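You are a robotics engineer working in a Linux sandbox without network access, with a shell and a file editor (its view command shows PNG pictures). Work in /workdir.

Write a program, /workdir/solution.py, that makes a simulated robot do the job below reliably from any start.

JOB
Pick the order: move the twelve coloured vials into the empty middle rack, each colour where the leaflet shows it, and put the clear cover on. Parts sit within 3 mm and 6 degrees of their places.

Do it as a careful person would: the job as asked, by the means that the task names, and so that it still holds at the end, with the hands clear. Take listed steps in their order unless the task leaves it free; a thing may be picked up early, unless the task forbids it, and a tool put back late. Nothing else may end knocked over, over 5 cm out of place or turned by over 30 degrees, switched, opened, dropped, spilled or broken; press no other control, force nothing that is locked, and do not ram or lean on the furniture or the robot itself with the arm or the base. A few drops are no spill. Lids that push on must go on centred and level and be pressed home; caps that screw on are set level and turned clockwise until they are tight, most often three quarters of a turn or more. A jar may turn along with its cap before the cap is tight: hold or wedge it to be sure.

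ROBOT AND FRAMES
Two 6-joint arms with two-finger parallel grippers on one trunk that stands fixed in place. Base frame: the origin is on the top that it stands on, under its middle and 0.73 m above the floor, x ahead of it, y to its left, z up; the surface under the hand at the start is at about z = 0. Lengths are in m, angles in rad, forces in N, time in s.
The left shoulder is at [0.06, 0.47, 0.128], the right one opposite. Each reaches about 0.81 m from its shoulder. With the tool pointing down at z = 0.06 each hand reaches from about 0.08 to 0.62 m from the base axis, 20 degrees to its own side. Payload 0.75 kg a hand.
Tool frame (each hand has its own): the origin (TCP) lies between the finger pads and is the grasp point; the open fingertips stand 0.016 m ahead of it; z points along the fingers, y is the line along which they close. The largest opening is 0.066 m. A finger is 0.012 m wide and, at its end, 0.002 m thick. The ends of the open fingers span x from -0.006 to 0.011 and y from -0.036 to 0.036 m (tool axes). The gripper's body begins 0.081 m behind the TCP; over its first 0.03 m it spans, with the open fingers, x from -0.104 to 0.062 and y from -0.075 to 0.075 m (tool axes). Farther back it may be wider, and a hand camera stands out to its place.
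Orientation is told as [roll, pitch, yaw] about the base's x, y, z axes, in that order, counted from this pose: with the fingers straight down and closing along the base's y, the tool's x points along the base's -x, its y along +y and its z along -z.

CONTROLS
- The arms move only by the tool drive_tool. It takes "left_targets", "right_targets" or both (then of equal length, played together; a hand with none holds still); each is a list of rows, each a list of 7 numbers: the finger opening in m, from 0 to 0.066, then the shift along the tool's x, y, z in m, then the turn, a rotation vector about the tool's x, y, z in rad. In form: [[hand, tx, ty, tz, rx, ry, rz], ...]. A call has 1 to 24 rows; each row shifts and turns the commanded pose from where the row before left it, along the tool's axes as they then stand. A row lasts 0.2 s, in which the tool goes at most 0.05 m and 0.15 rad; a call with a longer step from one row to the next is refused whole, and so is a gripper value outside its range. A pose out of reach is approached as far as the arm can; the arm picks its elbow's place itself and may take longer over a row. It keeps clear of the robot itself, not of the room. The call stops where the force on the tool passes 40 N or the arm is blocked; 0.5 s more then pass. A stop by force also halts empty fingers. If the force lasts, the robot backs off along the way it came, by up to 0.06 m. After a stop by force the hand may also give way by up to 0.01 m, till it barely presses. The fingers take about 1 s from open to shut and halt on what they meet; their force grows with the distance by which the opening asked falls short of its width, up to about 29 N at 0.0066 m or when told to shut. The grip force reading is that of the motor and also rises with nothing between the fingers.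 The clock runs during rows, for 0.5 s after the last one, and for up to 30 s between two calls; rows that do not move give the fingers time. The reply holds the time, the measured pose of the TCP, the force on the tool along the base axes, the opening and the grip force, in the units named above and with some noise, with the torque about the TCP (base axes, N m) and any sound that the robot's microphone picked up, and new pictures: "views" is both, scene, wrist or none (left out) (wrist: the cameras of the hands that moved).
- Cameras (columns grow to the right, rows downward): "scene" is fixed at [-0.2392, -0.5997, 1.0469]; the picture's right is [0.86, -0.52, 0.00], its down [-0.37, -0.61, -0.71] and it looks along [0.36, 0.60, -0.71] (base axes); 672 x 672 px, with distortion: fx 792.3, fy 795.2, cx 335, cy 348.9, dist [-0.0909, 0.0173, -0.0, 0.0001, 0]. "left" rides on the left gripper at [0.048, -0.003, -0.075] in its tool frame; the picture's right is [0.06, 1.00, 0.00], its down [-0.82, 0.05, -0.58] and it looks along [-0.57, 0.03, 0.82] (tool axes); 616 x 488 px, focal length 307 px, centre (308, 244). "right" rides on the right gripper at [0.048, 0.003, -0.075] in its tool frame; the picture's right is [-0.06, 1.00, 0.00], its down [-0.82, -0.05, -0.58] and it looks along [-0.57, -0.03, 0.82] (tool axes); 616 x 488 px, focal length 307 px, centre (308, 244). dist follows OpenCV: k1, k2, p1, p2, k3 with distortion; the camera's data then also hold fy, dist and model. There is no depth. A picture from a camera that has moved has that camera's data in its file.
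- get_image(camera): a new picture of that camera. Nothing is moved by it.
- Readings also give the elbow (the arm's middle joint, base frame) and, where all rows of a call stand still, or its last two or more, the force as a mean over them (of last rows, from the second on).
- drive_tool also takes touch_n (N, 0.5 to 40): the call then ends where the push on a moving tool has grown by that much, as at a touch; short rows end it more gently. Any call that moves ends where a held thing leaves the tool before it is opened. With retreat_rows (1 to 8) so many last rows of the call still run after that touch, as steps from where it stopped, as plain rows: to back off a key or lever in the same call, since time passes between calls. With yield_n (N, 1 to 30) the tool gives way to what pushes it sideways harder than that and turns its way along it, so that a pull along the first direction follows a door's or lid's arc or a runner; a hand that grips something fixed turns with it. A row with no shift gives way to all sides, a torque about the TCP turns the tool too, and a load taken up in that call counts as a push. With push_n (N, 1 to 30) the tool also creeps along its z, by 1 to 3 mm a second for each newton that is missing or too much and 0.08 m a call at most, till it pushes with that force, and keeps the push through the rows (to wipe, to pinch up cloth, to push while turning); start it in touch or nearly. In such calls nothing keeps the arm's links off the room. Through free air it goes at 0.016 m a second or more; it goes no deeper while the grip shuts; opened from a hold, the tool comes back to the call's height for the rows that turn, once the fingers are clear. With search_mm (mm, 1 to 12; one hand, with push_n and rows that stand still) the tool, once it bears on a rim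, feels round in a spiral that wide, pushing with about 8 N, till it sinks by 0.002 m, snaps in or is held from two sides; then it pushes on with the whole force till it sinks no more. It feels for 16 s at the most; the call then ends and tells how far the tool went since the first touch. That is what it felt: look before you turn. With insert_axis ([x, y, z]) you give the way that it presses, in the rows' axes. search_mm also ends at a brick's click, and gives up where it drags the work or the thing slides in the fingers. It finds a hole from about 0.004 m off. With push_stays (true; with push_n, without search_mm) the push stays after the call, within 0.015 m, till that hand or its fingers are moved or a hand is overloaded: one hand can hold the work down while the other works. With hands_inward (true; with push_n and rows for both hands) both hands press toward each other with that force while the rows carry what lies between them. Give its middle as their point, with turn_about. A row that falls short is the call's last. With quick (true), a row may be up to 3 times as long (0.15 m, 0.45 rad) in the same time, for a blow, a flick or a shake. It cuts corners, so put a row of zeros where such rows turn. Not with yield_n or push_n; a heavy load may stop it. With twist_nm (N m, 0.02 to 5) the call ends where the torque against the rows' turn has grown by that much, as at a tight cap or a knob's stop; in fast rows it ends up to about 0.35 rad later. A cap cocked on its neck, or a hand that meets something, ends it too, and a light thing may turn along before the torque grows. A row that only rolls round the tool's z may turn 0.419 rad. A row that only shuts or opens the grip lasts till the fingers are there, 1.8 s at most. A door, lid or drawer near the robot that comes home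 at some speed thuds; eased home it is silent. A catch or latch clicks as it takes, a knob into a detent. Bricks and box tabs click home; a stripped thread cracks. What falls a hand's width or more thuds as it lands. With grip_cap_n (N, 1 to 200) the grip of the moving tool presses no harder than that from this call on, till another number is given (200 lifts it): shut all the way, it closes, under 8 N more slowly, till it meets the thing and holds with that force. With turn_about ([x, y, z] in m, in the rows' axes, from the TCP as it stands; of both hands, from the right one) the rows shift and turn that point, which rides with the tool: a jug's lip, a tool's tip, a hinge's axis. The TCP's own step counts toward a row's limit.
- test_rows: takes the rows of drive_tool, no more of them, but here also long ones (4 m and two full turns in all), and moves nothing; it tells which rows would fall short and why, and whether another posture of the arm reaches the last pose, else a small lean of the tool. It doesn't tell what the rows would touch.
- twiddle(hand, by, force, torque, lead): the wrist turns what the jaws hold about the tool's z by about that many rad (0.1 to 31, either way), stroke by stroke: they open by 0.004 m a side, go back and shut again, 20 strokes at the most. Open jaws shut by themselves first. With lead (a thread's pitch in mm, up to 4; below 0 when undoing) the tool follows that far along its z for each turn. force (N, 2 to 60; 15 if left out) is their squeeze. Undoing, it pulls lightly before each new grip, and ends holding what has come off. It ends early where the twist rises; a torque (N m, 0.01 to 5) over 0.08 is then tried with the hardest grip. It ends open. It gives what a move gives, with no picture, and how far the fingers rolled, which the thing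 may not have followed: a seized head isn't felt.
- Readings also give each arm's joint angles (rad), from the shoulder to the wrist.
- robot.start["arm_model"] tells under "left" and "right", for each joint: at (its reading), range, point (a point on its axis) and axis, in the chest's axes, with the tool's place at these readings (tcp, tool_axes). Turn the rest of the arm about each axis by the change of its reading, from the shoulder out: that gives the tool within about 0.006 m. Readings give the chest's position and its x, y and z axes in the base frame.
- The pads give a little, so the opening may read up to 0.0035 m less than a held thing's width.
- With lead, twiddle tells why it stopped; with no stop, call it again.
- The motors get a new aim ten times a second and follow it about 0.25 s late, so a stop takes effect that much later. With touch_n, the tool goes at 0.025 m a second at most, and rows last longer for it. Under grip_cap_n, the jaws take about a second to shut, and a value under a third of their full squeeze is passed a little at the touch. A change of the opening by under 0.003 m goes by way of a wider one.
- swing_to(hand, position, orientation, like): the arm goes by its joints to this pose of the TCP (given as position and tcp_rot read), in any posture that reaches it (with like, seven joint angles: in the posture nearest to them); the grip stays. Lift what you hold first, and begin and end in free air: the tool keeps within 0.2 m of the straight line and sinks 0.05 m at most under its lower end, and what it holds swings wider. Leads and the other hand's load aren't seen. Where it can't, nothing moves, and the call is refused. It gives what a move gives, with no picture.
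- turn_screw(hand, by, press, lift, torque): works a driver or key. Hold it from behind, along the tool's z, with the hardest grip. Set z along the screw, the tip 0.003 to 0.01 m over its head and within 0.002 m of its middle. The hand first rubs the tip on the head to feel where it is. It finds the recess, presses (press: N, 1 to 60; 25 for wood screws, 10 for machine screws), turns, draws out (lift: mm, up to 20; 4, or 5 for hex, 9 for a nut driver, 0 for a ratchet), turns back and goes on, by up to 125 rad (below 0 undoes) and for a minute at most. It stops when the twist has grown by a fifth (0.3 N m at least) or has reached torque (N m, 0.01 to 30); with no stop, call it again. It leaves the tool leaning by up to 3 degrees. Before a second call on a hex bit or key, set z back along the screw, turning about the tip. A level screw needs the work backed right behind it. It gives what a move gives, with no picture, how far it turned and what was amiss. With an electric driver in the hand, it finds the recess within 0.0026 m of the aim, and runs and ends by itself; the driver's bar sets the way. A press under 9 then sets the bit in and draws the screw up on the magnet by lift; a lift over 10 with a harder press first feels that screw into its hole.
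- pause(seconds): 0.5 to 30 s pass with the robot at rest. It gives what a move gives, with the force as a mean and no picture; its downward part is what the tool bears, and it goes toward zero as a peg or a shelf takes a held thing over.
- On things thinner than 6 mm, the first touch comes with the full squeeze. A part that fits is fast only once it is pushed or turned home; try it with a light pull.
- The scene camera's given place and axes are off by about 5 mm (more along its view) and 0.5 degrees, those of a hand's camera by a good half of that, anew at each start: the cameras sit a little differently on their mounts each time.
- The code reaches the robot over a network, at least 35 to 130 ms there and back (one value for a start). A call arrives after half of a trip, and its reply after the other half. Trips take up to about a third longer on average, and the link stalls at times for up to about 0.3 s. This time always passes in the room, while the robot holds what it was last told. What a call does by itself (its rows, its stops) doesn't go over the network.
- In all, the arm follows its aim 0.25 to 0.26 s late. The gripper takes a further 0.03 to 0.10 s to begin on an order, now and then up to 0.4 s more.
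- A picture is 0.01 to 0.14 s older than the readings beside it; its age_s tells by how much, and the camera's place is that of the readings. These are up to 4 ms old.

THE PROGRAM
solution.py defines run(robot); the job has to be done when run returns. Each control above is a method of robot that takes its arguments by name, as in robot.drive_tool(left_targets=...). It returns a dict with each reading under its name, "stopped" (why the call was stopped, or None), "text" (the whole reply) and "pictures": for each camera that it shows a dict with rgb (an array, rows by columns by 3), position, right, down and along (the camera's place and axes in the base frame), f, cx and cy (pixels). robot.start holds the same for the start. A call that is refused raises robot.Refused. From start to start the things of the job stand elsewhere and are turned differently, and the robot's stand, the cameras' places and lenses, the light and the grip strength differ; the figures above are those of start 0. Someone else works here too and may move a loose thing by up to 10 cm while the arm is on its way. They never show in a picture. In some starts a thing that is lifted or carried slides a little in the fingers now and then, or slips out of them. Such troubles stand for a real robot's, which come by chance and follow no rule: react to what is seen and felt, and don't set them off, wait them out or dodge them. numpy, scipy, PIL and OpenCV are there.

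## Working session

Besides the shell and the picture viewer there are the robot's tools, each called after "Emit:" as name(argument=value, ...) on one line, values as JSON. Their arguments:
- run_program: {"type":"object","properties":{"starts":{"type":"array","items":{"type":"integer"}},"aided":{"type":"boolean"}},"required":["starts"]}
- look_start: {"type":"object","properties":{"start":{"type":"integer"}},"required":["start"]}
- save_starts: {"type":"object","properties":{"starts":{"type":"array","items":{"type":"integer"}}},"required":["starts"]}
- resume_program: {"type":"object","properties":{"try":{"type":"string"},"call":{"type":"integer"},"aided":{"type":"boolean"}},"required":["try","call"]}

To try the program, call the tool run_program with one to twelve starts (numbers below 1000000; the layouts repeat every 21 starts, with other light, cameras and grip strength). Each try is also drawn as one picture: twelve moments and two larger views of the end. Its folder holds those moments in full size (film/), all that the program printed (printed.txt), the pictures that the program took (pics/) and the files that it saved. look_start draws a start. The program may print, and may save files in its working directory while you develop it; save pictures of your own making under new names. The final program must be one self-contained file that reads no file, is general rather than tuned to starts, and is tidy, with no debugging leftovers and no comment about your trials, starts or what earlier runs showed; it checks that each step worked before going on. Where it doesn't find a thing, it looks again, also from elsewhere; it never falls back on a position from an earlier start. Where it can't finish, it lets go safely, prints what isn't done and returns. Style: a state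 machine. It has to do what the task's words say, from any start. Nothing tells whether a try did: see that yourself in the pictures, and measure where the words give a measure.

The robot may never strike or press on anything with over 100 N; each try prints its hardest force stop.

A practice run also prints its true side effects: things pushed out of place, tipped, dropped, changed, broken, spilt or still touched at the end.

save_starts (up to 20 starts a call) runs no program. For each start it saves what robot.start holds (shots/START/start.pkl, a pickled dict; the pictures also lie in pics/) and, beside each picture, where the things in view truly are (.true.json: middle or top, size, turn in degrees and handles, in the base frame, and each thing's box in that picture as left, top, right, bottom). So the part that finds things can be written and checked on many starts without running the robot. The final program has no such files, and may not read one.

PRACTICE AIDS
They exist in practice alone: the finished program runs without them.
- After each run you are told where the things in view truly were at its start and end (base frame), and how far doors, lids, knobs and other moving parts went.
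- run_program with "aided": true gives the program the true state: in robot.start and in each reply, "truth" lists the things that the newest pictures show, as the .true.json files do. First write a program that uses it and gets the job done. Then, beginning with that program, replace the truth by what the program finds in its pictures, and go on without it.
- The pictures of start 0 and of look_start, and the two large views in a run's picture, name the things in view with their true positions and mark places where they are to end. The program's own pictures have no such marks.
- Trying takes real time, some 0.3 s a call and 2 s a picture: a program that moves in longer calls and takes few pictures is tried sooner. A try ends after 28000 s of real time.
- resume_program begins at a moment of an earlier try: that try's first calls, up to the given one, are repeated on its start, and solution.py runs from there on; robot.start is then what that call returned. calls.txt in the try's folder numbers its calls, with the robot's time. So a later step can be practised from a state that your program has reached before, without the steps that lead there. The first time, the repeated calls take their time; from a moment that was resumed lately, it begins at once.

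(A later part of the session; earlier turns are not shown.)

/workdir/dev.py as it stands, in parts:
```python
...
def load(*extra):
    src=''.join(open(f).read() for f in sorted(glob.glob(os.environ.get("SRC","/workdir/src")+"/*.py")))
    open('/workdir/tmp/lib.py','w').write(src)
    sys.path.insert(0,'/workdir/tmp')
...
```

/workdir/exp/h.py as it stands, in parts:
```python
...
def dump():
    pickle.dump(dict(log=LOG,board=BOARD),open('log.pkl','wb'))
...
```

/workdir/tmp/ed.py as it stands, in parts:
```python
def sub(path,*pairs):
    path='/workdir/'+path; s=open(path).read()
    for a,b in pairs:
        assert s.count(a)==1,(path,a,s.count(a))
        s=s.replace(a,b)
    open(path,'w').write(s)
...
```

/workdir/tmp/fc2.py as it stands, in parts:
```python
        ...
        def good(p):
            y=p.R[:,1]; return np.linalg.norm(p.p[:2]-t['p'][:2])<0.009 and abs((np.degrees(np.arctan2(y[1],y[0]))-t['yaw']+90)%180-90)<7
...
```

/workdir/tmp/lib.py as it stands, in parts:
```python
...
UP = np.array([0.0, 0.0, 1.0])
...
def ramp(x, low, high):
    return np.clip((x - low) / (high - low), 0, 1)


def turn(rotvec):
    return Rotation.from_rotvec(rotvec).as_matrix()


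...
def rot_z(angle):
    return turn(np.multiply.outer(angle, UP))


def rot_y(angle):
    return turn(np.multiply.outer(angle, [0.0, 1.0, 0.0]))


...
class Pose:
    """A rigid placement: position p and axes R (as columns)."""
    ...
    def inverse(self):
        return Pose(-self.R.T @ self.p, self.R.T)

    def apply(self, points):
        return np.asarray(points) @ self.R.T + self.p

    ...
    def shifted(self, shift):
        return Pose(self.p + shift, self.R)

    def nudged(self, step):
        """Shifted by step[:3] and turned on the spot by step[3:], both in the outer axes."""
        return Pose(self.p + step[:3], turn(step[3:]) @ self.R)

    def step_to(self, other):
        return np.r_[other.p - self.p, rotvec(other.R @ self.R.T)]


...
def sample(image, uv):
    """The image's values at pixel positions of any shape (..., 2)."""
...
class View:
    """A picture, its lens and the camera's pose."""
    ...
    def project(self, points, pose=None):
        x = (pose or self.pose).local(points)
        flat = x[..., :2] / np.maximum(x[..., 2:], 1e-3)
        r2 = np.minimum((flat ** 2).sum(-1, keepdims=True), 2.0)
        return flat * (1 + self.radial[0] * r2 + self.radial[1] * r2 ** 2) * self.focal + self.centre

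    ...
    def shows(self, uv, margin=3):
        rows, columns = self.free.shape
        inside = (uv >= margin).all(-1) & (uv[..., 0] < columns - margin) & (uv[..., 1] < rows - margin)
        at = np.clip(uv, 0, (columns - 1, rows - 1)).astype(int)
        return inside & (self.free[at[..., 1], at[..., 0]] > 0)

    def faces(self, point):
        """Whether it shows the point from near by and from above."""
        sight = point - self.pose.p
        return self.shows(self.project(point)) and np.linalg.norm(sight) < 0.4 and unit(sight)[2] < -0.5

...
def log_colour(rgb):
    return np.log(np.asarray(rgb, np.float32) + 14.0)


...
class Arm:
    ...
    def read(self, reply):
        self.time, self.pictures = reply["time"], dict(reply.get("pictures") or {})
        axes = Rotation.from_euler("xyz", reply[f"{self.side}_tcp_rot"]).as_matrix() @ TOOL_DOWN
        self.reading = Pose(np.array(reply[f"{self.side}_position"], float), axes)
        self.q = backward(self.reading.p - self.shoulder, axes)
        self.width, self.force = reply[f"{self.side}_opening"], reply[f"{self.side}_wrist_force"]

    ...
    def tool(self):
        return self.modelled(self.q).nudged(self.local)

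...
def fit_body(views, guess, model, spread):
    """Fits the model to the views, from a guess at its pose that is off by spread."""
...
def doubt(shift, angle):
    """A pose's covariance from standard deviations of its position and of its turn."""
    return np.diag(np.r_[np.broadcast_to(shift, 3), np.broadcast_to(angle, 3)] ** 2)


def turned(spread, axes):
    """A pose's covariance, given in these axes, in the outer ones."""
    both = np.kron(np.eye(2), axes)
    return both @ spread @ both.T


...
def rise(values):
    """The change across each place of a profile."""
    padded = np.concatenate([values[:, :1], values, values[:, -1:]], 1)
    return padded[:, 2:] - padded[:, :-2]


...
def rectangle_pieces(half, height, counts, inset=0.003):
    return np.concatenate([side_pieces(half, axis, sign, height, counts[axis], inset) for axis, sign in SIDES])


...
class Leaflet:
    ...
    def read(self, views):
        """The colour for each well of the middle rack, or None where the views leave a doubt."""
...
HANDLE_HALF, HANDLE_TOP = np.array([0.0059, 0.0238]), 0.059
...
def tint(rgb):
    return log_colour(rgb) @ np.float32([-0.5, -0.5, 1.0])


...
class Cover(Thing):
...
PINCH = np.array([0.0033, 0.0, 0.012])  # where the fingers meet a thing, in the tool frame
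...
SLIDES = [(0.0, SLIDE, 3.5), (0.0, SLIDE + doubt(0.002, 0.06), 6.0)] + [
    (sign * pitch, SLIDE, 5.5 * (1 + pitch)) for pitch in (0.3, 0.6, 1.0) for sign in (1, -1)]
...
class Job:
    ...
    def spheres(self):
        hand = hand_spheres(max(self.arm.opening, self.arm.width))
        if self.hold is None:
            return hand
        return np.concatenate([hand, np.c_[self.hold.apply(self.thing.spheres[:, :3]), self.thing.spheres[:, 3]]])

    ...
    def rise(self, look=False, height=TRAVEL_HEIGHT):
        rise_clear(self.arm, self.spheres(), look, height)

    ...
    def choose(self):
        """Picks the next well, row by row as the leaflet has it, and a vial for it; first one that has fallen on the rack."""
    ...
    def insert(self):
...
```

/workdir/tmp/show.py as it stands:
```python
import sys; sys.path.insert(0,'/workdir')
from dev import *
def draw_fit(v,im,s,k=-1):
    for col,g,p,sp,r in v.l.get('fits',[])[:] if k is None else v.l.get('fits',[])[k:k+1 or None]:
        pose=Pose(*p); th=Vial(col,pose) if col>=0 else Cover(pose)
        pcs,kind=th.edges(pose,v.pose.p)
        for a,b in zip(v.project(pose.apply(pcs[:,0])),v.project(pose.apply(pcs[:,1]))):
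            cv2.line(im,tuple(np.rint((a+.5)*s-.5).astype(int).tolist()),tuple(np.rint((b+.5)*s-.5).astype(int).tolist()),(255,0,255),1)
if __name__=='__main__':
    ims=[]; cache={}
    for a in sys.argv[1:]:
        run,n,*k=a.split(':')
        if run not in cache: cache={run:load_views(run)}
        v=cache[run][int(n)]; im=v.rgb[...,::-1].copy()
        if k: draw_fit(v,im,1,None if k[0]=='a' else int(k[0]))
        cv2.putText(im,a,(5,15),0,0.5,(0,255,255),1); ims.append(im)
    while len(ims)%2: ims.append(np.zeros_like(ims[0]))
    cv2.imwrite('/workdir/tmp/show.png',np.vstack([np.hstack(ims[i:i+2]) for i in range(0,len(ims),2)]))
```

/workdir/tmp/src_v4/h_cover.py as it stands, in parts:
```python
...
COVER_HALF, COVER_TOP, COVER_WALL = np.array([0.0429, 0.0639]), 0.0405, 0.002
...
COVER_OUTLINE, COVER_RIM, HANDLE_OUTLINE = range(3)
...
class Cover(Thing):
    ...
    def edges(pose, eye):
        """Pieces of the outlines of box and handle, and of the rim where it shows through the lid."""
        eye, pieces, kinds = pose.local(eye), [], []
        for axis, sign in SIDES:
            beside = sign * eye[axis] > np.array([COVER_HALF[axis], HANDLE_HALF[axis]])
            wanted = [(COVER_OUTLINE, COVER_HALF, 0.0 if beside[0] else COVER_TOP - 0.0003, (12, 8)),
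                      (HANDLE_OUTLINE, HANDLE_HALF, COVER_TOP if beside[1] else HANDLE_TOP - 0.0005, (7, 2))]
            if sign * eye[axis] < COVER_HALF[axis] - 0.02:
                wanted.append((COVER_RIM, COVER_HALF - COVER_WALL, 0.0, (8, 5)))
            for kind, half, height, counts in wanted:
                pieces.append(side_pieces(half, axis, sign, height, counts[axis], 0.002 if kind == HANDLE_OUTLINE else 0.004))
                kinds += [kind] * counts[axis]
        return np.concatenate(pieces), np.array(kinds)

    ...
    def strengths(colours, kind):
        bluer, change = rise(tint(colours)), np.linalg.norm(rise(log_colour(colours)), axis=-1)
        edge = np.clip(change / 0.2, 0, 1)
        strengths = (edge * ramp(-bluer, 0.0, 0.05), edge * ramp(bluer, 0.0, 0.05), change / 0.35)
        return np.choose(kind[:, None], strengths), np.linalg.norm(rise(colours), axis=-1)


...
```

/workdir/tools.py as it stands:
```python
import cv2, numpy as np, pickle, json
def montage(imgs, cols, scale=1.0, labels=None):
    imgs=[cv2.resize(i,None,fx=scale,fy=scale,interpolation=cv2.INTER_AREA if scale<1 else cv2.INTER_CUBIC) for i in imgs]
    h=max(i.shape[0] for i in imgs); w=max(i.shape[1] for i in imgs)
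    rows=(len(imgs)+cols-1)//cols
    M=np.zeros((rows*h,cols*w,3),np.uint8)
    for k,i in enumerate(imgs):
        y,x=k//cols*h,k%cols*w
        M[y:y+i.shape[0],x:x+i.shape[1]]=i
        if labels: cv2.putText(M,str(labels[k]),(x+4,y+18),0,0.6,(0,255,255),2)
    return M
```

```bash
cd /workdir; cat > tmp/cv1.py <<'E'
import sys; sys.path.insert(0,'/workdir')
from dev import *
for st in (243,245,251,254,258):
    P,h,V=pickle.load(open(f'tmp/tilt_020_start{st}.pkl','rb'))
    top=P.apply([[0,y,HANDLE_TOP] for y in (-0.015,0,0.015)]); H=[];M=[]
    for v in V[:60]:
        if all(map(v.faces,top)): H.append(log_colour(sample(v.rgb,v.project(top))).mean(0))
        m=np.array([[0.09,0.05,0.008]])
        if v.faces(m[0]): M.append(log_colour(sample(v.rgb,v.project(m)))[0])
    for n,X in (('handle',np.array(H)),('mat',np.array(M))):
        print(st,n,'level',np.percentile(X.max(1),[0,50,100]),'chroma',np.percentile(np.ptp(X,axis=1),[0,50,100]),'green',np.percentile(X@[-.5,1,-.5],[0,50,100]),'b-r',np.percentile(X[:,2]-X[:,0],[0,50,100]))
E
OMP_NUM_THREADS=1 timeout 550 python3 tmp/cv1.py; python3 tmp/show.py 020_start251:383:a 020_start251:416:a 020_start251:417:a 020_start251:417
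```

```text
243 handle level [4.8  5.53 5.59] chroma [0.   0.01 0.37] green [-0.06 -0.    0.  ] b-r [-0.02 -0.01  0.37]
243 mat level [4.44 5.28 5.38] chroma [0.11 0.17 0.33] green [0.1  0.15 0.17] b-r [-0.03  0.05  0.33]
245 handle level [5.29 5.55 5.59] chroma [0.   0.04 0.36] green [-0.    0.    0.04] b-r [-0.03  0.02  0.36]
245 mat level [4.68 5.15 5.49] chroma [0.32 0.38 0.58] green [0.12 0.19 0.2 ] b-r [0.28 0.38 0.58]
251 handle level [4.67 5.47 5.59] chroma [0.   0.2  0.54] green [-0.02 -0.    0.01] b-r [-0.02  0.2   0.54]
251 mat level [4.98 5.16 5.21] chroma [0.22 0.35 0.41] green [0.17 0.18 0.19] b-r [0.08 0.34 0.41]
254 handle level [5.33 5.58 5.59] chroma [0.   0.   0.02] green [-0.01 -0.    0.  ] b-r [-0.    0.    0.01]
254 mat level [4.95 5.35 5.47] chroma [0.18 0.2  0.28] green [0.1  0.17 0.19] b-r [0.02 0.06 0.27]
258 handle level [4.81 5.52 5.59] chroma [0.   0.05 0.26] green [-0.    0.03  0.03] b-r [-0.04 -0.04  0.26]
258 mat level [4.65 5.17 5.36] chroma [0.22 0.27 0.39] green [0.13 0.18 0.2 ] b-r [0.08 0.16 0.39]
```

View /workdir/tmp/show.png

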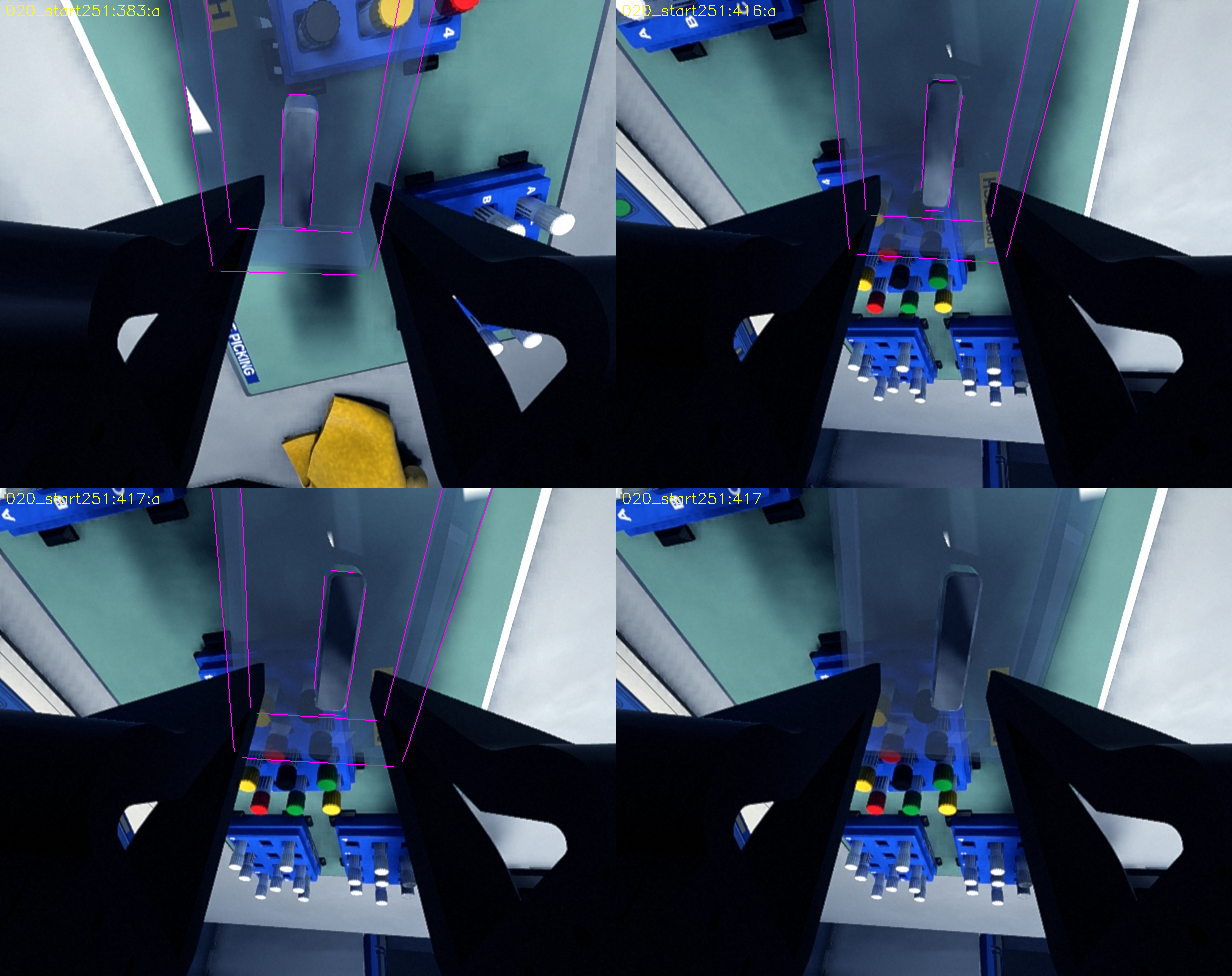

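```bash
cd /workdir; cat > tmp/cv_collect.py <<'E'
import sys; sys.path.insert(0,'/workdir')
from dev import *
out=[]
for d in sorted(glob.glob('/workdir/runs/01[3-9]*')+glob.glob('/workdir/runs/02*')):
    run=d[14:]
    if not os.path.exists(d+'/log.pkl'): continue
    D=pickle.load(open(d+'/log.pkl','rb')); B=D['board']
    for n,l in enumerate(D['log']):
        f=[f for f in l.get('fits',[]) if f[0]==-1]
        if f and l['tag'] in('take','carry','put_cover','set_down'):
            t=[t for t in l['truth'] if 'cover' in t['name']]
            if t: out.append(dict(run=run,n=n,l={k:l[k] for k in('pic','png','p','R','free','tag','side','ok','tool')},fit=f[0],true=np.array(t[0]['centre'])-B,t=t[0]))
    for o in out: o['l']['pic'].pop('rgb',None)
pickle.dump(out,open('tmp/cover_pics.pkl','wb')); print(len(out))
E
OMP_NUM_THREADS=1 timeout 550 python3 tmp/cv_collect.py
cat > tmp/cv2t.py <<'E'
import sys; sys.path.insert(0,'/workdir')
from dev import *
import lib
C=pickle.load(open('tmp/cover_pics.pkl','rb'))
def view(l):
    v=View(dict(l['pic'],rgb=cv2.imdecode(l['png'],1))); v.pose=Pose(l['p'],l['R']); v.free=np.unpackbits(l['free'])[:v.free.size].reshape(v.free.shape); return v
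def variant(e,b,h):
    def strengths(colours,kind):
        bluer, change = rise(tint(colours)), np.linalg.norm(rise(log_colour(colours)), axis=-1)
        edge = np.clip(change / e, 0, 1)
        s = (edge * ramp(-bluer, 0.0, b), edge * ramp(bluer, 0.0, b), change / h)
        return np.choose(kind[:, None], s), np.linalg.norm(rise(colours), axis=-1)
    return staticmethod(strengths)
if __name__=='__main__':
  T=[c for c in C if c['l']['tag']=='take']; print(len(T))
  for par in ((0.2,0.05,0.35),(0.15,0.04,0.25),(0.12,0.03,0.2)):
    Cover.strengths=variant(*par); rng=np.random.default_rng(0); good=[];bad=[];err=[]
    for c in T:
        v=view(c['l']); g=Pose(*c['fit'][1]); sp=c['fit'][3]
        F=fit_body([v],g,Cover,sp); e=F.pose.apply(UP*0.0295)-c['true']
        if np.linalg.norm(e)<0.006: good.append(F.share); err.append(np.linalg.norm(e[:2])*1000)
        else: bad.append(F.share); print('  moved',c['run'],c['n'],e*1000,round(F.share,2)); continue
        for k in range(3):
            a=rng.uniform(0,6.3); s=rng.uniform(0.02,0.08)*np.array([np.cos(a),np.sin(a),0]); g2=F.pose.nudged(np.r_[s,0,0,rng.normal()*0.2])
            F2=fit_body([v],g2,Cover,sp)
            if np.linalg.norm(F2.pose.p-g2.p)<0.007: bad.append(F2.share)
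    print(par,'good',np.percentile(good,[0,3,10,50]),'bad',np.percentile(bad,[50,90,97,100]),'err',np.percentile(err,[50,90,100]))
E
OMP_NUM_THREADS=1 timeout 550 python3 tmp/cv2t.py
```

```text
134
46
  moved 016_start105 196 [ 4.8   9.86 -0.74] 0.18
  moved 017_start210 152 [ 5.42  9.11 -0.57] 0.22
(0.2, 0.05, 0.35) good [0.36 0.39 0.45 0.59] bad [0.11 0.24 0.31 0.46] err [0.47 1.47 3.8 ]
  moved 016_start105 196 [ 5.71  9.25 -0.77] 0.18
  moved 017_start210 152 [ 5.34  9.14 -0.56] 0.28
(0.15, 0.04, 0.25) good [0.43 0.46 0.51 0.67] bad [0.13 0.27 0.35 0.48] err [0.46 1.72 3.79]
  moved 016_start105 196 [ 5.73  9.24 -0.69] 0.2
  moved 017_start210 152 [ 5.13  9.27 -0.54] 0.28
(0.12, 0.03, 0.2) good [0.51 0.53 0.58 0.69] bad [0.16 0.28 0.38 0.53] err [0.45 1.11 2.82]
```

```bash
cd /workdir; python3 - <<'E'
import pickle,numpy as np
for run in ('016_start105','017_start210'):
    D=pickle.load(open(f'runs/{run}/log.pkl','rb')); last=None
    for n,l in enumerate(D['log']):
        t=[t for t in l['truth'] if 'cover' in t['name']]
        if t:
            c=(np.round((np.array(t[0]['centre'])-D['board'])*1000).tolist(),t[0]['yaw'],t[0]['tilt'])
            if c!=last: print(run,n,l['tag'],c); last=c
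E
grep -n -B6 -A8 "fit pic 152" runs/017_start210/out.txt | cut -c1-220
```

```text
016_start105 0 survey ([-90.0, -173.0, 38.0], -29.0, 0)
016_start105 196 take ([-94.0, -181.0, 38.0], -29.0, 0)
016_start105 197 survey ([-94.0, -182.0, 38.0], -29.0, 0)
016_start105 220 carry ([-94.0, -182.0, 104.0], -29.0, 0)
016_start105 221 put_cover ([1.0, -2.0, 101.0], -90.0, 1)
016_start105 222 put_cover ([-1.0, 2.0, 74.0], -90.0, 0)
016_start105 223 put_cover ([-1.0, 1.0, 53.0], -90.0, 0)
017_start210 0 survey ([-90.0, -173.0, 38.0], -29.0, 0)
017_start210 152 take ([-97.0, -183.0, 38.0], -29.0, 0)
017_start210 153 survey ([-101.0, -186.0, 38.0], -30.0, 0)
017_start210 176 carry ([-102.0, -187.0, 105.0], -30.0, 0)
017_start210 177 put_cover ([1.0, -3.0, 97.0], -90.0, 1)
017_start210 178 put_cover ([1.0, -0.0, 73.0], -90.0, 0)
017_start210 179 put_cover ([2.0, 1.0, 53.0], -90.0, 0)
349-   votes black 0.86 4
350-   fit pic 151 0.94 step [ 0.  -0.1 -0.1 -4.  -3.7 -0. ] tilt 0.4 err(tool) [-0.1 -0.   0.4] true tilt 0
351-   votes black 0.83 3
352-CHOOSE_COVER call 640 t 954.4 real 1776
353-   -> TAKE left None [ -90.1 -173.2    8.3] well 11 val -0.7 beta 10.0 hold [11.7  0.  59.8] tool [ -89.1 -173.6   69.2] q [-1.4  1.   0.7  0.2  1.4 -0.8]
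354-TAKE call 640 t 954.4 real 1776
355:   fit pic 152 0.22 step [-1.5 -0.8 -0.4 -0.7  0.4 -0.4] tilt 0.2 err(tool) [-0.4 10.6  0.9] true tilt 0
356-  TROUBLE Trouble('the thing to take is not where it was')
357-RECOVER call 642 t 964.9 real 1793
358-SURVEY call 643 t 966.8 real 1797
359-    [('r', [27, -45, 52], 1.69), ('r', [28, 45, 52], 1.63), ('r', [0, -15, 52], 1.75), ('y', [28, 15, 52], 1.83), ('y', [1, -45, 52], 1.78), ('y', [-26, 45, 52], 1.51), ('g', [1, 45, 52], 1.85), ('g', [27, -15, 52], 
360-CHOOSE_COVER call 667 t 1027.7 real 1913
361-   -> TAKE right None [-100.9 -186.3    8.4] well 11 val -0.9 beta 20.0 hold [19.9  0.  57.6] tool [-100.  -186.6   69.3] q [ 1.1  0.4  1.7  0.3  1.  -1.7]
362-TAKE call 667 t 1027.7 real 1913
363-   fit pic 175 0.75 step [-0.6  0.6 -0.4  1.9 -0.6 -0.4] tilt 0.0 err(tool) [-0.4 -0.1  0.7] true tilt 0
```

```bash
cd /workdir; cp -r src tmp/src_v5; python3 - <<'E'
import sys; sys.path.insert(0,'tmp')
from ed import *
print(open('tmp/ed.py').read())
E
cat > tmp/cv3.py <<'E'
import sys; sys.path.insert(0,'/workdir')
from dev import *
sys.path.insert(0,'/workdir/tmp')
from cv2t import variant
Cover.strengths=variant(0.12,0.03,0.2)
def handles(views, near):
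    rng, middle = np.random.default_rng(0), UP * (HANDLE_TOP - 0.006)
    bar = np.linspace(-1, 1, 5)[:, None] * [0, HANDLE_HALF[1] - 0.004, 0]
    pattern = np.concatenate([bar, rectangle_pieces(HANDLE_HALF + 0.008, 0.0, (4, 1), 0.008)[:, :2].mean(1)])
    levels = [log_colour(cv2.blur(view.rgb.min(2), (3, 3))) for view in views]
    def axes(t): return rot_z(t[:, 3]) @ turn(t[:, 4:] * [1, 0, 0])
    def score(t):
        points, total, count = t[:, None, :3] + pattern @ np.swapaxes(axes(t), 1, 2), 0, 1.0
        for view, level in zip(views, levels):
            uv = view.project(points); shown = view.shows(uv).all(1); values = sample(level, uv)
            contrast = np.sort(values[:, :5], 1)[:, :2].mean(1) - np.sort(values[:, 5:], 1)[:, 5:9].mean(1)
            total, count = total + shown * np.clip(contrast / 0.4, -1, 1), count + shown
        return total / count
    tries = np.r_[near[:2], 0.09, 0, 0] + rng.uniform(-1, 1, (40000, 5)) * [0.07, 0.07, 0.035, np.pi / 2, 0.7]
    s = score(tries); pool = tries[np.argsort(-s)[:200]]; s = np.sort(s)[::-1][:200]
    for k in range(25):
        t = pool + rng.standard_normal(pool.shape) * [0.003, 0.003, 0.005, 0.1, 0.15] * 0.95 ** k; s2 = score(t)
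        pool, s = np.where((s2 > s)[:, None], t, pool), np.maximum(s, s2)
    out = []
    for k in np.argsort(-s):
        if all(np.linalg.norm(pool[k, :3] - p.p) > 0.012 for _, p in out): out.append((s[k], Pose(pool[k, :3], axes(pool[k:k + 1])[0])))
    return out[:3]
def split(V):
    S=[[]]
    for v in V:
        if S[-1] and len(S[-1])>12 and v.side==S[-1][0].side and S[-1][-1].side!=v.side: S.append([])
        S[-1].append(v)
    return S
if __name__=='__main__':
  for st in (243,245,251,254,258):
    P,h,V=pickle.load(open(f'tmp/tilt_020_start{st}.pkl','rb'))
    for S in [V[:22],V[22:54],V[54:86],V[86:118]]:
        t0=time.time(); near=P.p+[0.02,-0.02,0]; W=[v for v in S if np.linalg.norm(v.pose.p-near)<0.37]
        H=handles(W,near); hp=P.apply(UP*(HANDLE_TOP-0.006)); t1=time.time()
        print(st,len(W),round(t1-t0,1),[(round(float(s),2),((p.p-hp)*1000).round().tolist(),round(np.degrees(np.arccos(abs(p.R[:,1]@P.R[:,1]))))) for s,p in H])
        r=[]
        for roll in (-0.6,-0.3,0,0.3,0.6):
            g=H[0][1]@Pose(np.zeros(3),rot_y(roll))@Pose(-UP*(HANDLE_TOP-0.006),np.eye(3))
            F=fit_body(W,g,Cover,doubt(0.006,0.12)); F=fit_body(W,F.pose,Cover,doubt(0.002,0.05)); F=fit_body(W,F.pose,Cover,doubt(0.001,0.02))
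            r.append((round(float(F.share),2),round(np.linalg.norm(F.pose.p-P.p)*1000)))
        print('      ',r,round(time.time()-t1,1))
E
OMP_NUM_THREADS=1 timeout 550 python3 tmp/cv3.py
```

```text
def sub(path,*pairs):
    path='/workdir/'+path; s=open(path).read()
    for a,b in pairs:
        assert s.count(a)==1,(path,a,s.count(a))
        s=s.replace(a,b)
    open(path,'w').write(s)
def between(path,a,b):
    s=open('/workdir/'+path).read(); i=s.index(a); return s[i:s.index(b,i)] if b else s[i:]

243 16 1.5 [(0.85, [4.0, 1.0, -0.0], 7), (0.66, [-6.0, 9.0, 10.0], 53), (0.65, [2.0, -12.0, -2.0], 59)]
       [(0.65, 0), (0.65, 0), (0.34, 12), (0.28, 42), (0.29, 65)] 1.4
243 18 1.6 [(0.5, [100.0, -74.0, 49.0], 11), (0.5, [96.0, -63.0, 52.0], 33), (0.48, [1.0, 2.0, 2.0], 29)]
       [(0.16, 140), (0.19, 113), (0.24, 119), (0.2, 99), (0.22, 106)] 1.4
243 17 1.5 [(0.75, [-2.0, -4.0, 6.0], 20), (0.72, [3.0, -2.0, -5.0], 12), (0.5, [19.0, 45.0, 23.0], 88)]
       [(0.58, 0), (0.3, 20), (0.3, 20), (0.26, 42), (0.28, 65)] 1.1
243 16 1.4 [(0.55, [3.0, 6.0, -3.0], 10), (0.5, [10.0, 39.0, 18.0], 83), (0.5, [109.0, 17.0, 47.0], 39)]
       [(0.66, 1), (0.67, 1), (0.3, 15), (0.23, 41), (0.21, 69)] 1.1
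245 13 1.1 [(0.75, [0.0, 3.0, 0.0], 13), (0.75, [13.0, 4.0, -14.0], 5), (0.75, [-6.0, 0.0, 14.0], 10)]
       [(0.39, 8), (0.59, 1), (0.61, 0), (0.29, 30), (0.32, 32)] 1.0
245 15 1.3 [(0.67, [0.0, 3.0, 0.0], 13), (0.67, [-6.0, -3.0, 10.0], 27), (0.64, [23.0, 16.0, -19.0], 50)]
       [(0.44, 6), (0.64, 0), (0.64, 0), (0.3, 18), (0.31, 33)] 1.2
245 14 1.2 [(0.8, [-0.0, -16.0, 3.0], 38), (0.75, [-4.0, 0.0, 6.0], 7), (0.67, [55.0, -27.0, 30.0], 11)]
       [(0.28, 35), (0.56, 2), (0.27, 30), (0.24, 46), (0.26, 52)] 1.1
245 17 1.5 [(0.64, [8.0, 9.0, -1.0], 43), (0.55, [63.0, 7.0, 13.0], 15), (0.54, [68.0, -73.0, 26.0], 25)]
       [(0.3, 36), (0.32, 39), (0.29, 44), (0.31, 33), (0.27, 44)] 1.1
251 14 1.2 [(0.67, [2.0, -7.0, -0.0], 14), (0.67, [-4.0, 2.0, 8.0], 5), (0.59, [-38.0, 1.0, 34.0], 16)]
       [(0.35, 10), (0.64, 0), (0.65, 0), (0.64, 0), (0.29, 20)] 1.1
251 14 1.2 [(0.67, [-7.0, 1.0, 7.0], 5), (0.67, [-15.0, 0.0, 26.0], 53), (0.53, [-4.0, -11.0, -1.0], 65)]
       [(0.39, 13), (0.68, 1), (0.69, 0), (0.68, 0), (0.31, 35)] 1.2
251 16 1.3 [(0.75, [6.0, 4.0, -3.0], 17), (0.7, [2.0, -8.0, -2.0], 45), (0.67, [-7.0, 5.0, 14.0], 32)]
       [(0.29, 25), (0.72, 0), (0.72, 0), (0.54, 4), (0.26, 20)] 1.3
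251 14 1.1 [(0.86, [3.0, -2.0, 3.0], 9), (0.83, [-4.0, -3.0, 13.0], 36), (0.8, [-6.0, -13.0, 8.0], 72)]
       [(0.34, 15), (0.68, 0), (0.68, 0), (0.36, 4), (0.33, 34)] 1.2
254 13 1.2 [(0.8, [1.0, 3.0, -0.0], 7), (0.8, [-3.0, -5.0, 8.0], 14), (0.66, [-1.0, 15.0, 5.0], 48)]
       [(0.66, 0), (0.66, 0), (0.41, 11), (0.34, 50), (0.35, 61)] 1.1
254 21 1.7 [(0.8, [-1.0, 3.0, -2.0], 12), (0.8, [-2.0, -4.0, 8.0], 10), (0.67, [8.0, 13.0, -10.0], 39)]
       [(0.71, 0), (0.71, 0), (0.34, 12), (0.27, 49), (0.28, 52)] 1.8
254 13 1.1 [(0.67, [3.0, 14.0, -18.0], 39), (0.67, [7.0, 6.0, -27.0], 43), (0.64, [-4.0, 27.0, 7.0], 44)]
       [(0.36, 39), (0.33, 51), (0.37, 53), (0.32, 59), (0.35, 57)] 1.0
254 19 1.6 [(0.75, [1.0, 3.0, -0.0], 7), (0.52, [52.0, -1.0, 41.0], 24), (0.5, [75.0, 18.0, 39.0], 70)]
       [(0.73, 0), (0.73, 0), (0.37, 22), (0.37, 28), (0.38, 53)] 1.4
258 11 0.9 [(0.75, [5.0, 7.0, 15.0], 61), (0.75, [1.0, 7.0, 3.0], 31), (0.75, [16.0, 13.0, -2.0], 55)]
       [(0.28, 51), (0.32, 59), (0.31, 51), (0.34, 44), (0.3, 37)] 1.1
258 19 1.6 [(0.86, [-4.0, 1.0, 8.0], 5), (0.67, [-1.0, -3.0, -6.0], 53), (0.56, [5.0, 10.0, 11.0], 63)]
       [(0.41, 17), (0.71, 0), (0.72, 0), (0.72, 0), (0.34, 27)] 1.8
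258 13 1.1 [(0.67, [-7.0, 4.0, 10.0], 5), (0.67, [-1.0, -5.0, -0.0], 16), (0.59, [6.0, 10.0, 13.0], 80)]
       [(0.34, 7), (0.51, 5), (0.62, 0), (0.63, 0), (0.27, 59)] 1.0
258 14 1.2 [(0.87, [-5.0, 2.0, 3.0], 4), (0.83, [-7.0, 2.0, 15.0], 35), (0.76, [-13.0, -11.0, 2.0], 79)]
       [(0.34, 12), (0.72, 0), (0.72, 0), (0.72, 0), (0.37, 25)] 1.4
```

```bash
cd /workdir; cat > tmp/cv4.py <<'E'
import sys; sys.path.insert(0,'/workdir'); sys.path.insert(0,'/workdir/tmp')
from dev import *
from cv2t import *
for tag in ('carry','put_cover'):
  T=[c for c in C if c['l']['tag']==tag]; print(tag,len(T))
  for par in ((0.2,0.05,0.35),(0.12,0.03,0.2)):
    Cover.strengths=variant(*par); good=[];err=[]; slid=[]
    for c in T:
        v=view(c['l']); g=Pose(*c['fit'][1]); sp=c['fit'][3]; R=c['l']['tool'][1]
        F=fit_body([v],g,Cover,sp); e=R.T@(F.pose.apply(UP*0.0295)-c['true'])*1000
        good.append(F.share); err.append(np.abs(e))
        if np.abs(e).max()>3: print('   ',c['run'],c['n'],e,round(F.share,2),'guess',R.T@(g.apply(UP*0.0295)-c['true'])*1000,c['t']['tilt'],np.degrees(np.arccos(F.pose.R[2,2])).round())
    print(par,'share',np.percentile(good,[0,3,10,50]),'err',np.percentile(err,[50,90,100],axis=0).tolist().__repr__()[:0],np.percentile(err,[50,90],axis=0))
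E
OMP_NUM_THREADS=1 timeout 550 python3 tmp/cv4.py
```

```text
carry 36
    016_start111 87 [-3.48  0.64 -0.19] 0.56 guess [-3.49  0.74 -0.29] 0 1.0
    020_start258 94 [-5.08 -0.34  0.84] 0.69 guess [-3.95 -0.33  0.54] 0 0.0
(0.2, 0.05, 0.35) share [0.3  0.4  0.57 0.77] err  [[0.47 0.37 0.4 ]
 [1.19 1.1  1.01]]
    016_start111 87 [-3.72  0.59 -0.4 ] 0.56 guess [-3.49  0.74 -0.29] 0 1.0
    020_start258 94 [-5.13 -0.38  0.54] 0.75 guess [-3.95 -0.33  0.54] 0 0.0
(0.12, 0.03, 0.2) share [0.51 0.53 0.61 0.82] err  [[0.46 0.38 0.42]
 [1.26 1.11 1.01]]
put_cover 51
    014_start8 104 [ 0.24 -0.11 -3.82] 0.32 guess [-1.22  0.04 -5.49] 0 1.0
(0.2, 0.05, 0.35) share [0.32 0.48 0.54 0.66] err  [[0.36 0.31 0.39]
 [0.86 0.57 0.76]]
    014_start8 104 [-0.36 -2.17 -3.93] 0.45 guess [-1.22  0.04 -5.49] 0 3.0
(0.12, 0.03, 0.2) share [0.37 0.45 0.59 0.71] err  [[0.39 0.33 0.38]
 [0.91 0.61 0.9 ]]
```

```bash
cd /workdir; cat > tmp/cv5.py <<'E'
import sys; sys.path.insert(0,'/workdir'); sys.path.insert(0,'/workdir/tmp')
from dev import *
from cv2t import *
T=[c for c in C if c['l']['tag'] in('carry','put_cover')]
for par,trig in (((0.2,0.05,0.35),0.62),((0.12,0.03,0.2),0.62),((0.12,0.03,0.2),0.75)):
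    Cover.strengths=variant(*par); rng=np.random.default_rng(0); E=[]; S=[]
    for c in T:
        v=view(c['l']); tool=Pose(*c['l']['tool']); ref=fit_body([v],Pose(*c['fit'][2]),Cover,c['fit'][3])
        if ref.share<0.5: continue
        for k in range(3):
            pitch=rng.normal()*0.15*(k>0); hold=tool.inverse()@ref.pose
            hold=(Pose(PINCH-rot_y(pitch)@PINCH,rot_y(pitch))@hold).shifted([rng.normal()*0.003*(k>0),0,-abs(rng.normal())*0.005*(k>0)])
            def fit(pitch,spread):
                return fit_body([v],tool@Pose(PINCH - rot_y(pitch) @ PINCH, rot_y(pitch)) @ hold,Cover,turned(Cover.play+spread,tool.R))
            best=fit(0.0,0.0); to_beat=best.found
            for p,spread,h in SLIDES if best.share<trig else ():
                s=fit(p,spread)
                if s.share>0.5 and s.found-h>to_beat: best,to_beat=s,s.found-h
            corners=Cover.spheres[:,:3]; E.append((k>0,np.linalg.norm((best.pose.apply(corners)-ref.pose.apply(corners))[:,:2],axis=1).max()*1000,best.share))
    E=np.array(E)
    for k in (0,1): e=E[E[:,0]==k]; print(par,trig,'slid' if k else 'stay',len(e),np.percentile(e[:,1],[50,75,90,97,100]),'bad shares',np.sort(e[e[:,1]>3,2]))
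E
OMP_NUM_THREADS=1 timeout 550 python3 tmp/cv5.py
```

```text
(0.2, 0.05, 0.35) 0.62 stay 81 [0.02 0.08 0.22 0.47 0.64] bad shares []
(0.2, 0.05, 0.35) 0.62 slid 162 [ 0.24  2.39  9.38 13.99 18.78] bad shares [0.19 0.23 0.34 0.42 0.52 0.53 0.53 0.54 0.55 0.56 0.56 0.57 0.57 0.58 0.6  0.6  0.6  0.62 0.62 0.62 0.62 0.62 0.63 0.65 0.65 0.66 0.67 0.68 0.68 0.68 0.7  0.7  0.72 0.72 0.73 0.74 0.75]
(0.12, 0.03, 0.2) 0.62 stay 86 [0.04 0.11 0.41 0.93 3.62] bad shares [0.47]
(0.12, 0.03, 0.2) 0.62 slid 172 [ 0.29  2.51  9.67 14.89 22.26] bad shares [0.36 0.43 0.46 0.47 0.47 0.49 0.52 0.52 0.52 0.53 0.54 0.57 0.57 0.58 0.58 0.59 0.61 0.63 0.63 0.64 0.65 0.65 0.66 0.66 0.66 0.66 0.67 0.67 0.68 0.69 0.69 0.7  0.71 0.71 0.72 0.74 0.74 0.76 0.78
 0.81]
(0.12, 0.03, 0.2) 0.75 stay 86 [0.04 0.11 0.41 0.93 3.62] bad shares [0.47]
(0.12, 0.03, 0.2) 0.75 slid 172 [ 0.2   1.5   9.67 14.89 22.26] bad shares [0.36 0.43 0.46 0.47 0.47 0.49 0.52 0.52 0.52 0.53 0.54 0.57 0.57 0.58 0.58 0.59 0.61 0.63 0.65 0.65 0.66 0.66 0.66 0.67 0.68 0.69 0.7  0.71 0.71 0.72 0.74 0.74 0.76 0.78 0.81 0.83]
```

```bash
cd /workdir; cat > tmp/cv6.py <<'E'
import sys; sys.path.insert(0,'/workdir'); sys.path.insert(0,'/workdir/tmp')
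from dev import *
from cv2t import *
T=[c for c in C if c['l']['tag'] in('carry','put_cover')]
Cover.strengths=variant(0.12,0.03,0.2); rng=np.random.default_rng(0)
for c in T[::2]:
    v=view(c['l']); tool=Pose(*c['l']['tool']); ref=fit_body([v],Pose(*c['fit'][2]),Cover,c['fit'][3])
    if ref.share<0.5: continue
    for k in range(2):
        pitch=rng.normal()*0.15; hold=h0=tool.inverse()@ref.pose; sh=np.array([rng.normal()*0.003,0,-abs(rng.normal())*0.005])
        hold=(Pose(PINCH-rot_y(pitch)@PINCH,rot_y(pitch))@hold).shifted(sh)
        def fit(pitch,spread):
            return fit_body([v],tool@Pose(PINCH - rot_y(pitch) @ PINCH, rot_y(pitch)) @ hold,Cover,turned(Cover.play+spread,tool.R))
        F=[fit(0.0,0.0)]+[fit(p,s) for p,s,h in SLIDES[:4]]; H=[0]+[h for p,s,h in SLIDES[:4]]
        best=F[int(np.argmax([f.found-h for f,h in zip(F,H)]))]
        corners=Cover.spheres[:,:3]; er=lambda f:round(np.linalg.norm((f.pose.apply(corners)-ref.pose.apply(corners))[:,:2],axis=1).max()*1000)
        if er(best)>3: print(c['run'],c['n'],c['l']['tag'],round(pitch,2),(sh*1000).round(),'ref',ref.found,[(int(f.found),er(f)) for f in F],(h0.step_to(tool.inverse()@best.pose)*1000).round())
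E
OMP_NUM_THREADS=1 timeout 550 python3 tmp/cv6.py;  python3 tmp/show.py 018_start231:$(python3 - <<'E'
import pickle
C=pickle.load(open('/workdir/tmp/cover_pics.pkl','rb'))
print([c['n'] for c in C if c['run']=='018_start231' and c['l']['tag']=='carry'][0])
E
):a 020_start258:94:a
```

```text
016_start107 95 put_cover -0.07 [-4.  0. -9.] ref 24 [(14, 8), (16, 7), (18, 8), (16, 3), (15, 18)] [  -8.    0.   -8.    9. -104.    6.]
016_start111 88 put_cover 0.01 [ 6.  0. -1.] ref 23 [(23, 6), (22, 0), (21, 0), (10, 24), (18, 1)] [ 6. -0. -0.  1. -6. -0.]
016_start115 264 put_cover -0.21 [ 2.  0. -5.] ref 25 [(12, 9), (29, 15), (24, 13), (28, 2), (20, 23)] [-14.  -0.   4.  -6. -18.  13.]
016_start120 99 carry -0.02 [-3.  0. -4.] ref 29 [(28, 5), (29, 0), (28, 0), (24, 1), (23, 17)] [ -5.  -0.  -1.   0. -23.  -1.]
016_start120 101 put_cover -0.34 [ 1.  0. -3.] ref 18 [(11, 20), (12, 25), (14, 26), (17, 3), (20, 47)] [ -34.   -0.  -14.  -13. -644.    7.]
017_start210 177 put_cover 0.11 [ 3.  0. -6.] ref 26 [(26, 9), (28, 1), (28, 1), (12, 12), (30, 1)] [ 8.  0. -3. -7. 11.  6.]
017_start220 100 carry 0.12 [ 3.  0. -0.] ref 32 [(31, 5), (30, 5), (32, 0), (27, 8), (32, 0)] [ 5.  0. -2.  0.  4.  1.]
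017_start221 96 put_cover 0.05 [ 4.  0. -0.] ref 27 [(24, 4), (27, 0), (27, 0), (14, 29), (23, 2)] [ 3. -0. -0.  1. 11. -2.]
017_start221 96 put_cover 0.16 [ 4.  0. -6.] ref 27 [(10, 16), (26, 10), (26, 10), (9, 29), (24, 3)] [10.  0. -2. -1.  2.  0.]
018_start231 117 put_cover 0.25 [ 3.  0. -5.] ref 30 [(9, 19), (25, 10), (18, 19), (13, 38), (28, 0)] [10.  0. -2. -1.  6.  2.]
018_start234 121 put_cover -0.03 [-3.  0. -3.] ref 25 [(24, 6), (25, 0), (26, 1), (25, 1), (18, 23)] [-5. -0. -0. -1.  9.  8.]
018_start235 126 put_cover -0.07 [-6.  0. -7.] ref 31 [(22, 13), (31, 11), (31, 11), (30, 2), (20, 23)] [-11.  -0.   2.  -2.  -9.   4.]
018_start238 99 put_cover -0.19 [-1.  0. -7.] ref 25 [(16, 10), (22, 9), (22, 10), (25, 2), (16, 25)] [ -9.  -0.  -2.  -1. -52.   8.]
018_start8 105 put_cover 0.46 [ -0.   0. -10.] ref 26 [(12, 28), (8, 25), (16, 31), (13, 53), (21, 9)] [ 9. -0. -2. -1. -9.  3.]
019_start247 256 carry 0.2 [ 3.  0. -1.] ref 24 [(16, 11), (22, 13), (18, 12), (16, 29), (24, 0)] [13. -0.  0.  3. -3. -4.]
019_start247 258 put_cover -0.07 [-3.  0. -3.] ref 23 [(20, 8), (23, 2), (22, 2), (24, 0), (13, 20)] [ -8.  -0.  -1.   6. -37.   6.]
019_start247 258 put_cover -0.22 [ 4.  0. -8.] ref 23 [(15, 11), (21, 10), (19, 9), (24, 0), (16, 39)] [-10.  -0.  -0.   2. -11.   2.]
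019_start253 154 put_cover -0.14 [-9.  0. -6.] ref 25 [(17, 18), (25, 15), (25, 15), (25, 3), (17, 24)] [-15.  -0.  -0.   2.   1.   1.]
020_start251 200 carry 0.16 [-3.  0. -4.] ref 29 [(23, 5), (23, 3), (26, 1), (14, 24), (29, 0)] [  3.  -1.  -3. -13.  49. -18.]
```

View /workdir/tmp/show.png

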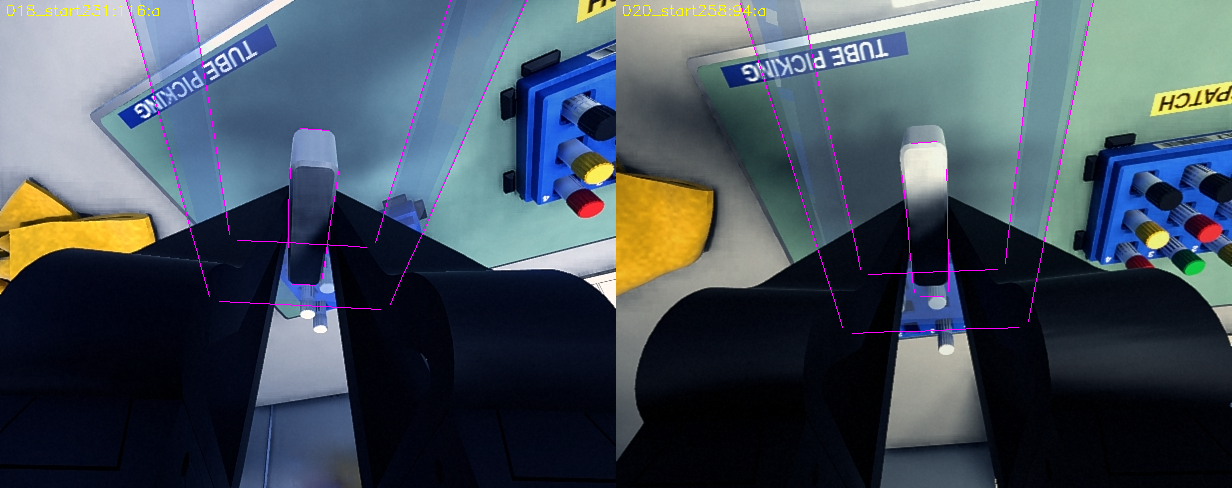

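```bash
cd /workdir; python3 - <<'E'
import sys; sys.path.insert(0,'tmp')
from ed import *
sub('src/h_cover.py',
('''                      (HANDLE_OUTLINE, HANDLE_HALF, COVER_TOP if beside[1] else HANDLE_TOP - 0.0005, (7, 2))]
''','''                      (HANDLE_OUTLINE, HANDLE_HALF, COVER_TOP if beside[1] else HANDLE_TOP - 0.0005, (7, 5))]
            if axis == 1 and sign * eye[axis] > HANDLE_HALF[axis] + 0.008:
                wanted.append((HANDLE_OUTLINE, HANDLE_HALF - 0.0003, HANDLE_TOP - 0.0005, (0, 3)))
'''),
('''        edge = np.clip(change / 0.2, 0, 1)
        strengths = (edge * ramp(-bluer, 0.0, 0.05), edge * ramp(bluer, 0.0, 0.05), change / 0.35)
''','''        edge = np.clip(change / 0.12, 0, 1)
        strengths = (edge * ramp(-bluer, 0.0, 0.03), edge * ramp(bluer, 0.0, 0.03), change / 0.2)
'''))
E
cat > tmp/cv5.py <<'E'
import sys; sys.path.insert(0,'/workdir'); sys.path.insert(0,'/workdir/tmp')
from dev import *
from cv2t import *
for tag in ('take','carry','put_cover'):
    T=[c for c in C if c['l']['tag']==tag]; good=[];err=[]
    for c in T:
        v=view(c['l']); g=Pose(*c['fit'][1]); sp=c['fit'][3]; R=c['l']['tool'][1]
        F=fit_body([v],g,Cover,sp); e=R.T@(F.pose.apply(UP*0.0295)-c['true'])*1000
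        good.append(F.share); err.append(e)
        if np.abs(e).max()>2: print('   ',c['run'],c['n'],e,round(F.share,2),'guess',R.T@(g.apply(UP*0.0295)-c['true'])*1000,c['t']['tilt'],np.degrees(np.arccos(F.pose.R[2,2])).round())
    print(tag,'share',np.percentile(good,[0,5,10,50]),'bias',np.median(err,0),'err',np.percentile(np.abs(err),[50,90],axis=0).ravel())
T=[c for c in C if c['l']['tag'] in('carry','put_cover')]
for trig in (0.62,0.75,1):
    rng=np.random.default_rng(0); E=[]; S=[]
    for c in T:
        v=view(c['l']); tool=Pose(*c['l']['tool']); ref=fit_body([v],Pose(*c['fit'][2]),Cover,c['fit'][3])
        if ref.share<0.5: continue
        for k in range(3):
            pitch=rng.normal()*0.15*(k>0); hold=tool.inverse()@ref.pose
            hold=(Pose(PINCH-rot_y(pitch)@PINCH,rot_y(pitch))@hold).shifted([rng.normal()*0.003*(k>0),0,-abs(rng.normal())*0.005*(k>0)])
            def fit(pitch,spread):
                return fit_body([v],tool@Pose(PINCH - rot_y(pitch) @ PINCH, rot_y(pitch)) @ hold,Cover,turned(Cover.play+spread,tool.R))
            best=fit(0.0,0.0); to_beat=best.found
            for p,spread,h in SLIDES if best.share<trig else ():
                s=fit(p,spread)
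                if s.share>0.5 and s.found-h>to_beat: best,to_beat=s,s.found-h
            corners=Cover.spheres[:,:3]; E.append((k>0,np.linalg.norm((best.pose.apply(corners)-ref.pose.apply(corners))[:,:2],axis=1).max()*1000,best.share))
    E=np.array(E)
    for k in (0,1): e=E[E[:,0]==k]; print(trig,'slid' if k else 'stay',len(e),np.percentile(e[:,1],[50,75,90,97,100]),'bad',(e[:,1]>3).sum())
E
OMP_NUM_THREADS=1 timeout 550 python3 tmp/cv5.py
```

```text
    016_start105 196 [-0.58 10.86  1.14] 0.17 guess [0.26 8.85 1.06] 0 0.0
    017_start210 152 [ 0.04 10.6   0.7 ] 0.25 guess [-1.41 11.93  0.71] 0 0.0
take share [0.17 0.52 0.57 0.67] bias [0.04 0.18 0.72] err [0.2  0.3  0.72 0.53 0.95 1.14]
carry share [0.46 0.58 0.64 0.79] bias [-0.26  0.15  0.33] err [0.45 0.37 0.37 1.15 1.1  0.95]
put_cover share [0.52 0.58 0.63 0.72] bias [-0.1   0.02  0.36] err [0.36 0.3  0.37 0.85 0.56 0.73]
0.62 stay 87 [0.08 0.22 0.35 0.61 0.76] bad 0
0.62 slid 174 [ 0.24  0.94  3.43  9.72 22.56] bad 20
0.75 stay 87 [0.08 0.22 0.35 0.61 0.76] bad 0
0.75 slid 174 [ 0.17  0.65  2.5   9.02 22.56] bad 16
1 stay 87 [0.08 0.22 0.35 0.61 0.76] bad 0
1 slid 174 [ 0.17  0.65  2.5   9.02 22.56] bad 16
```

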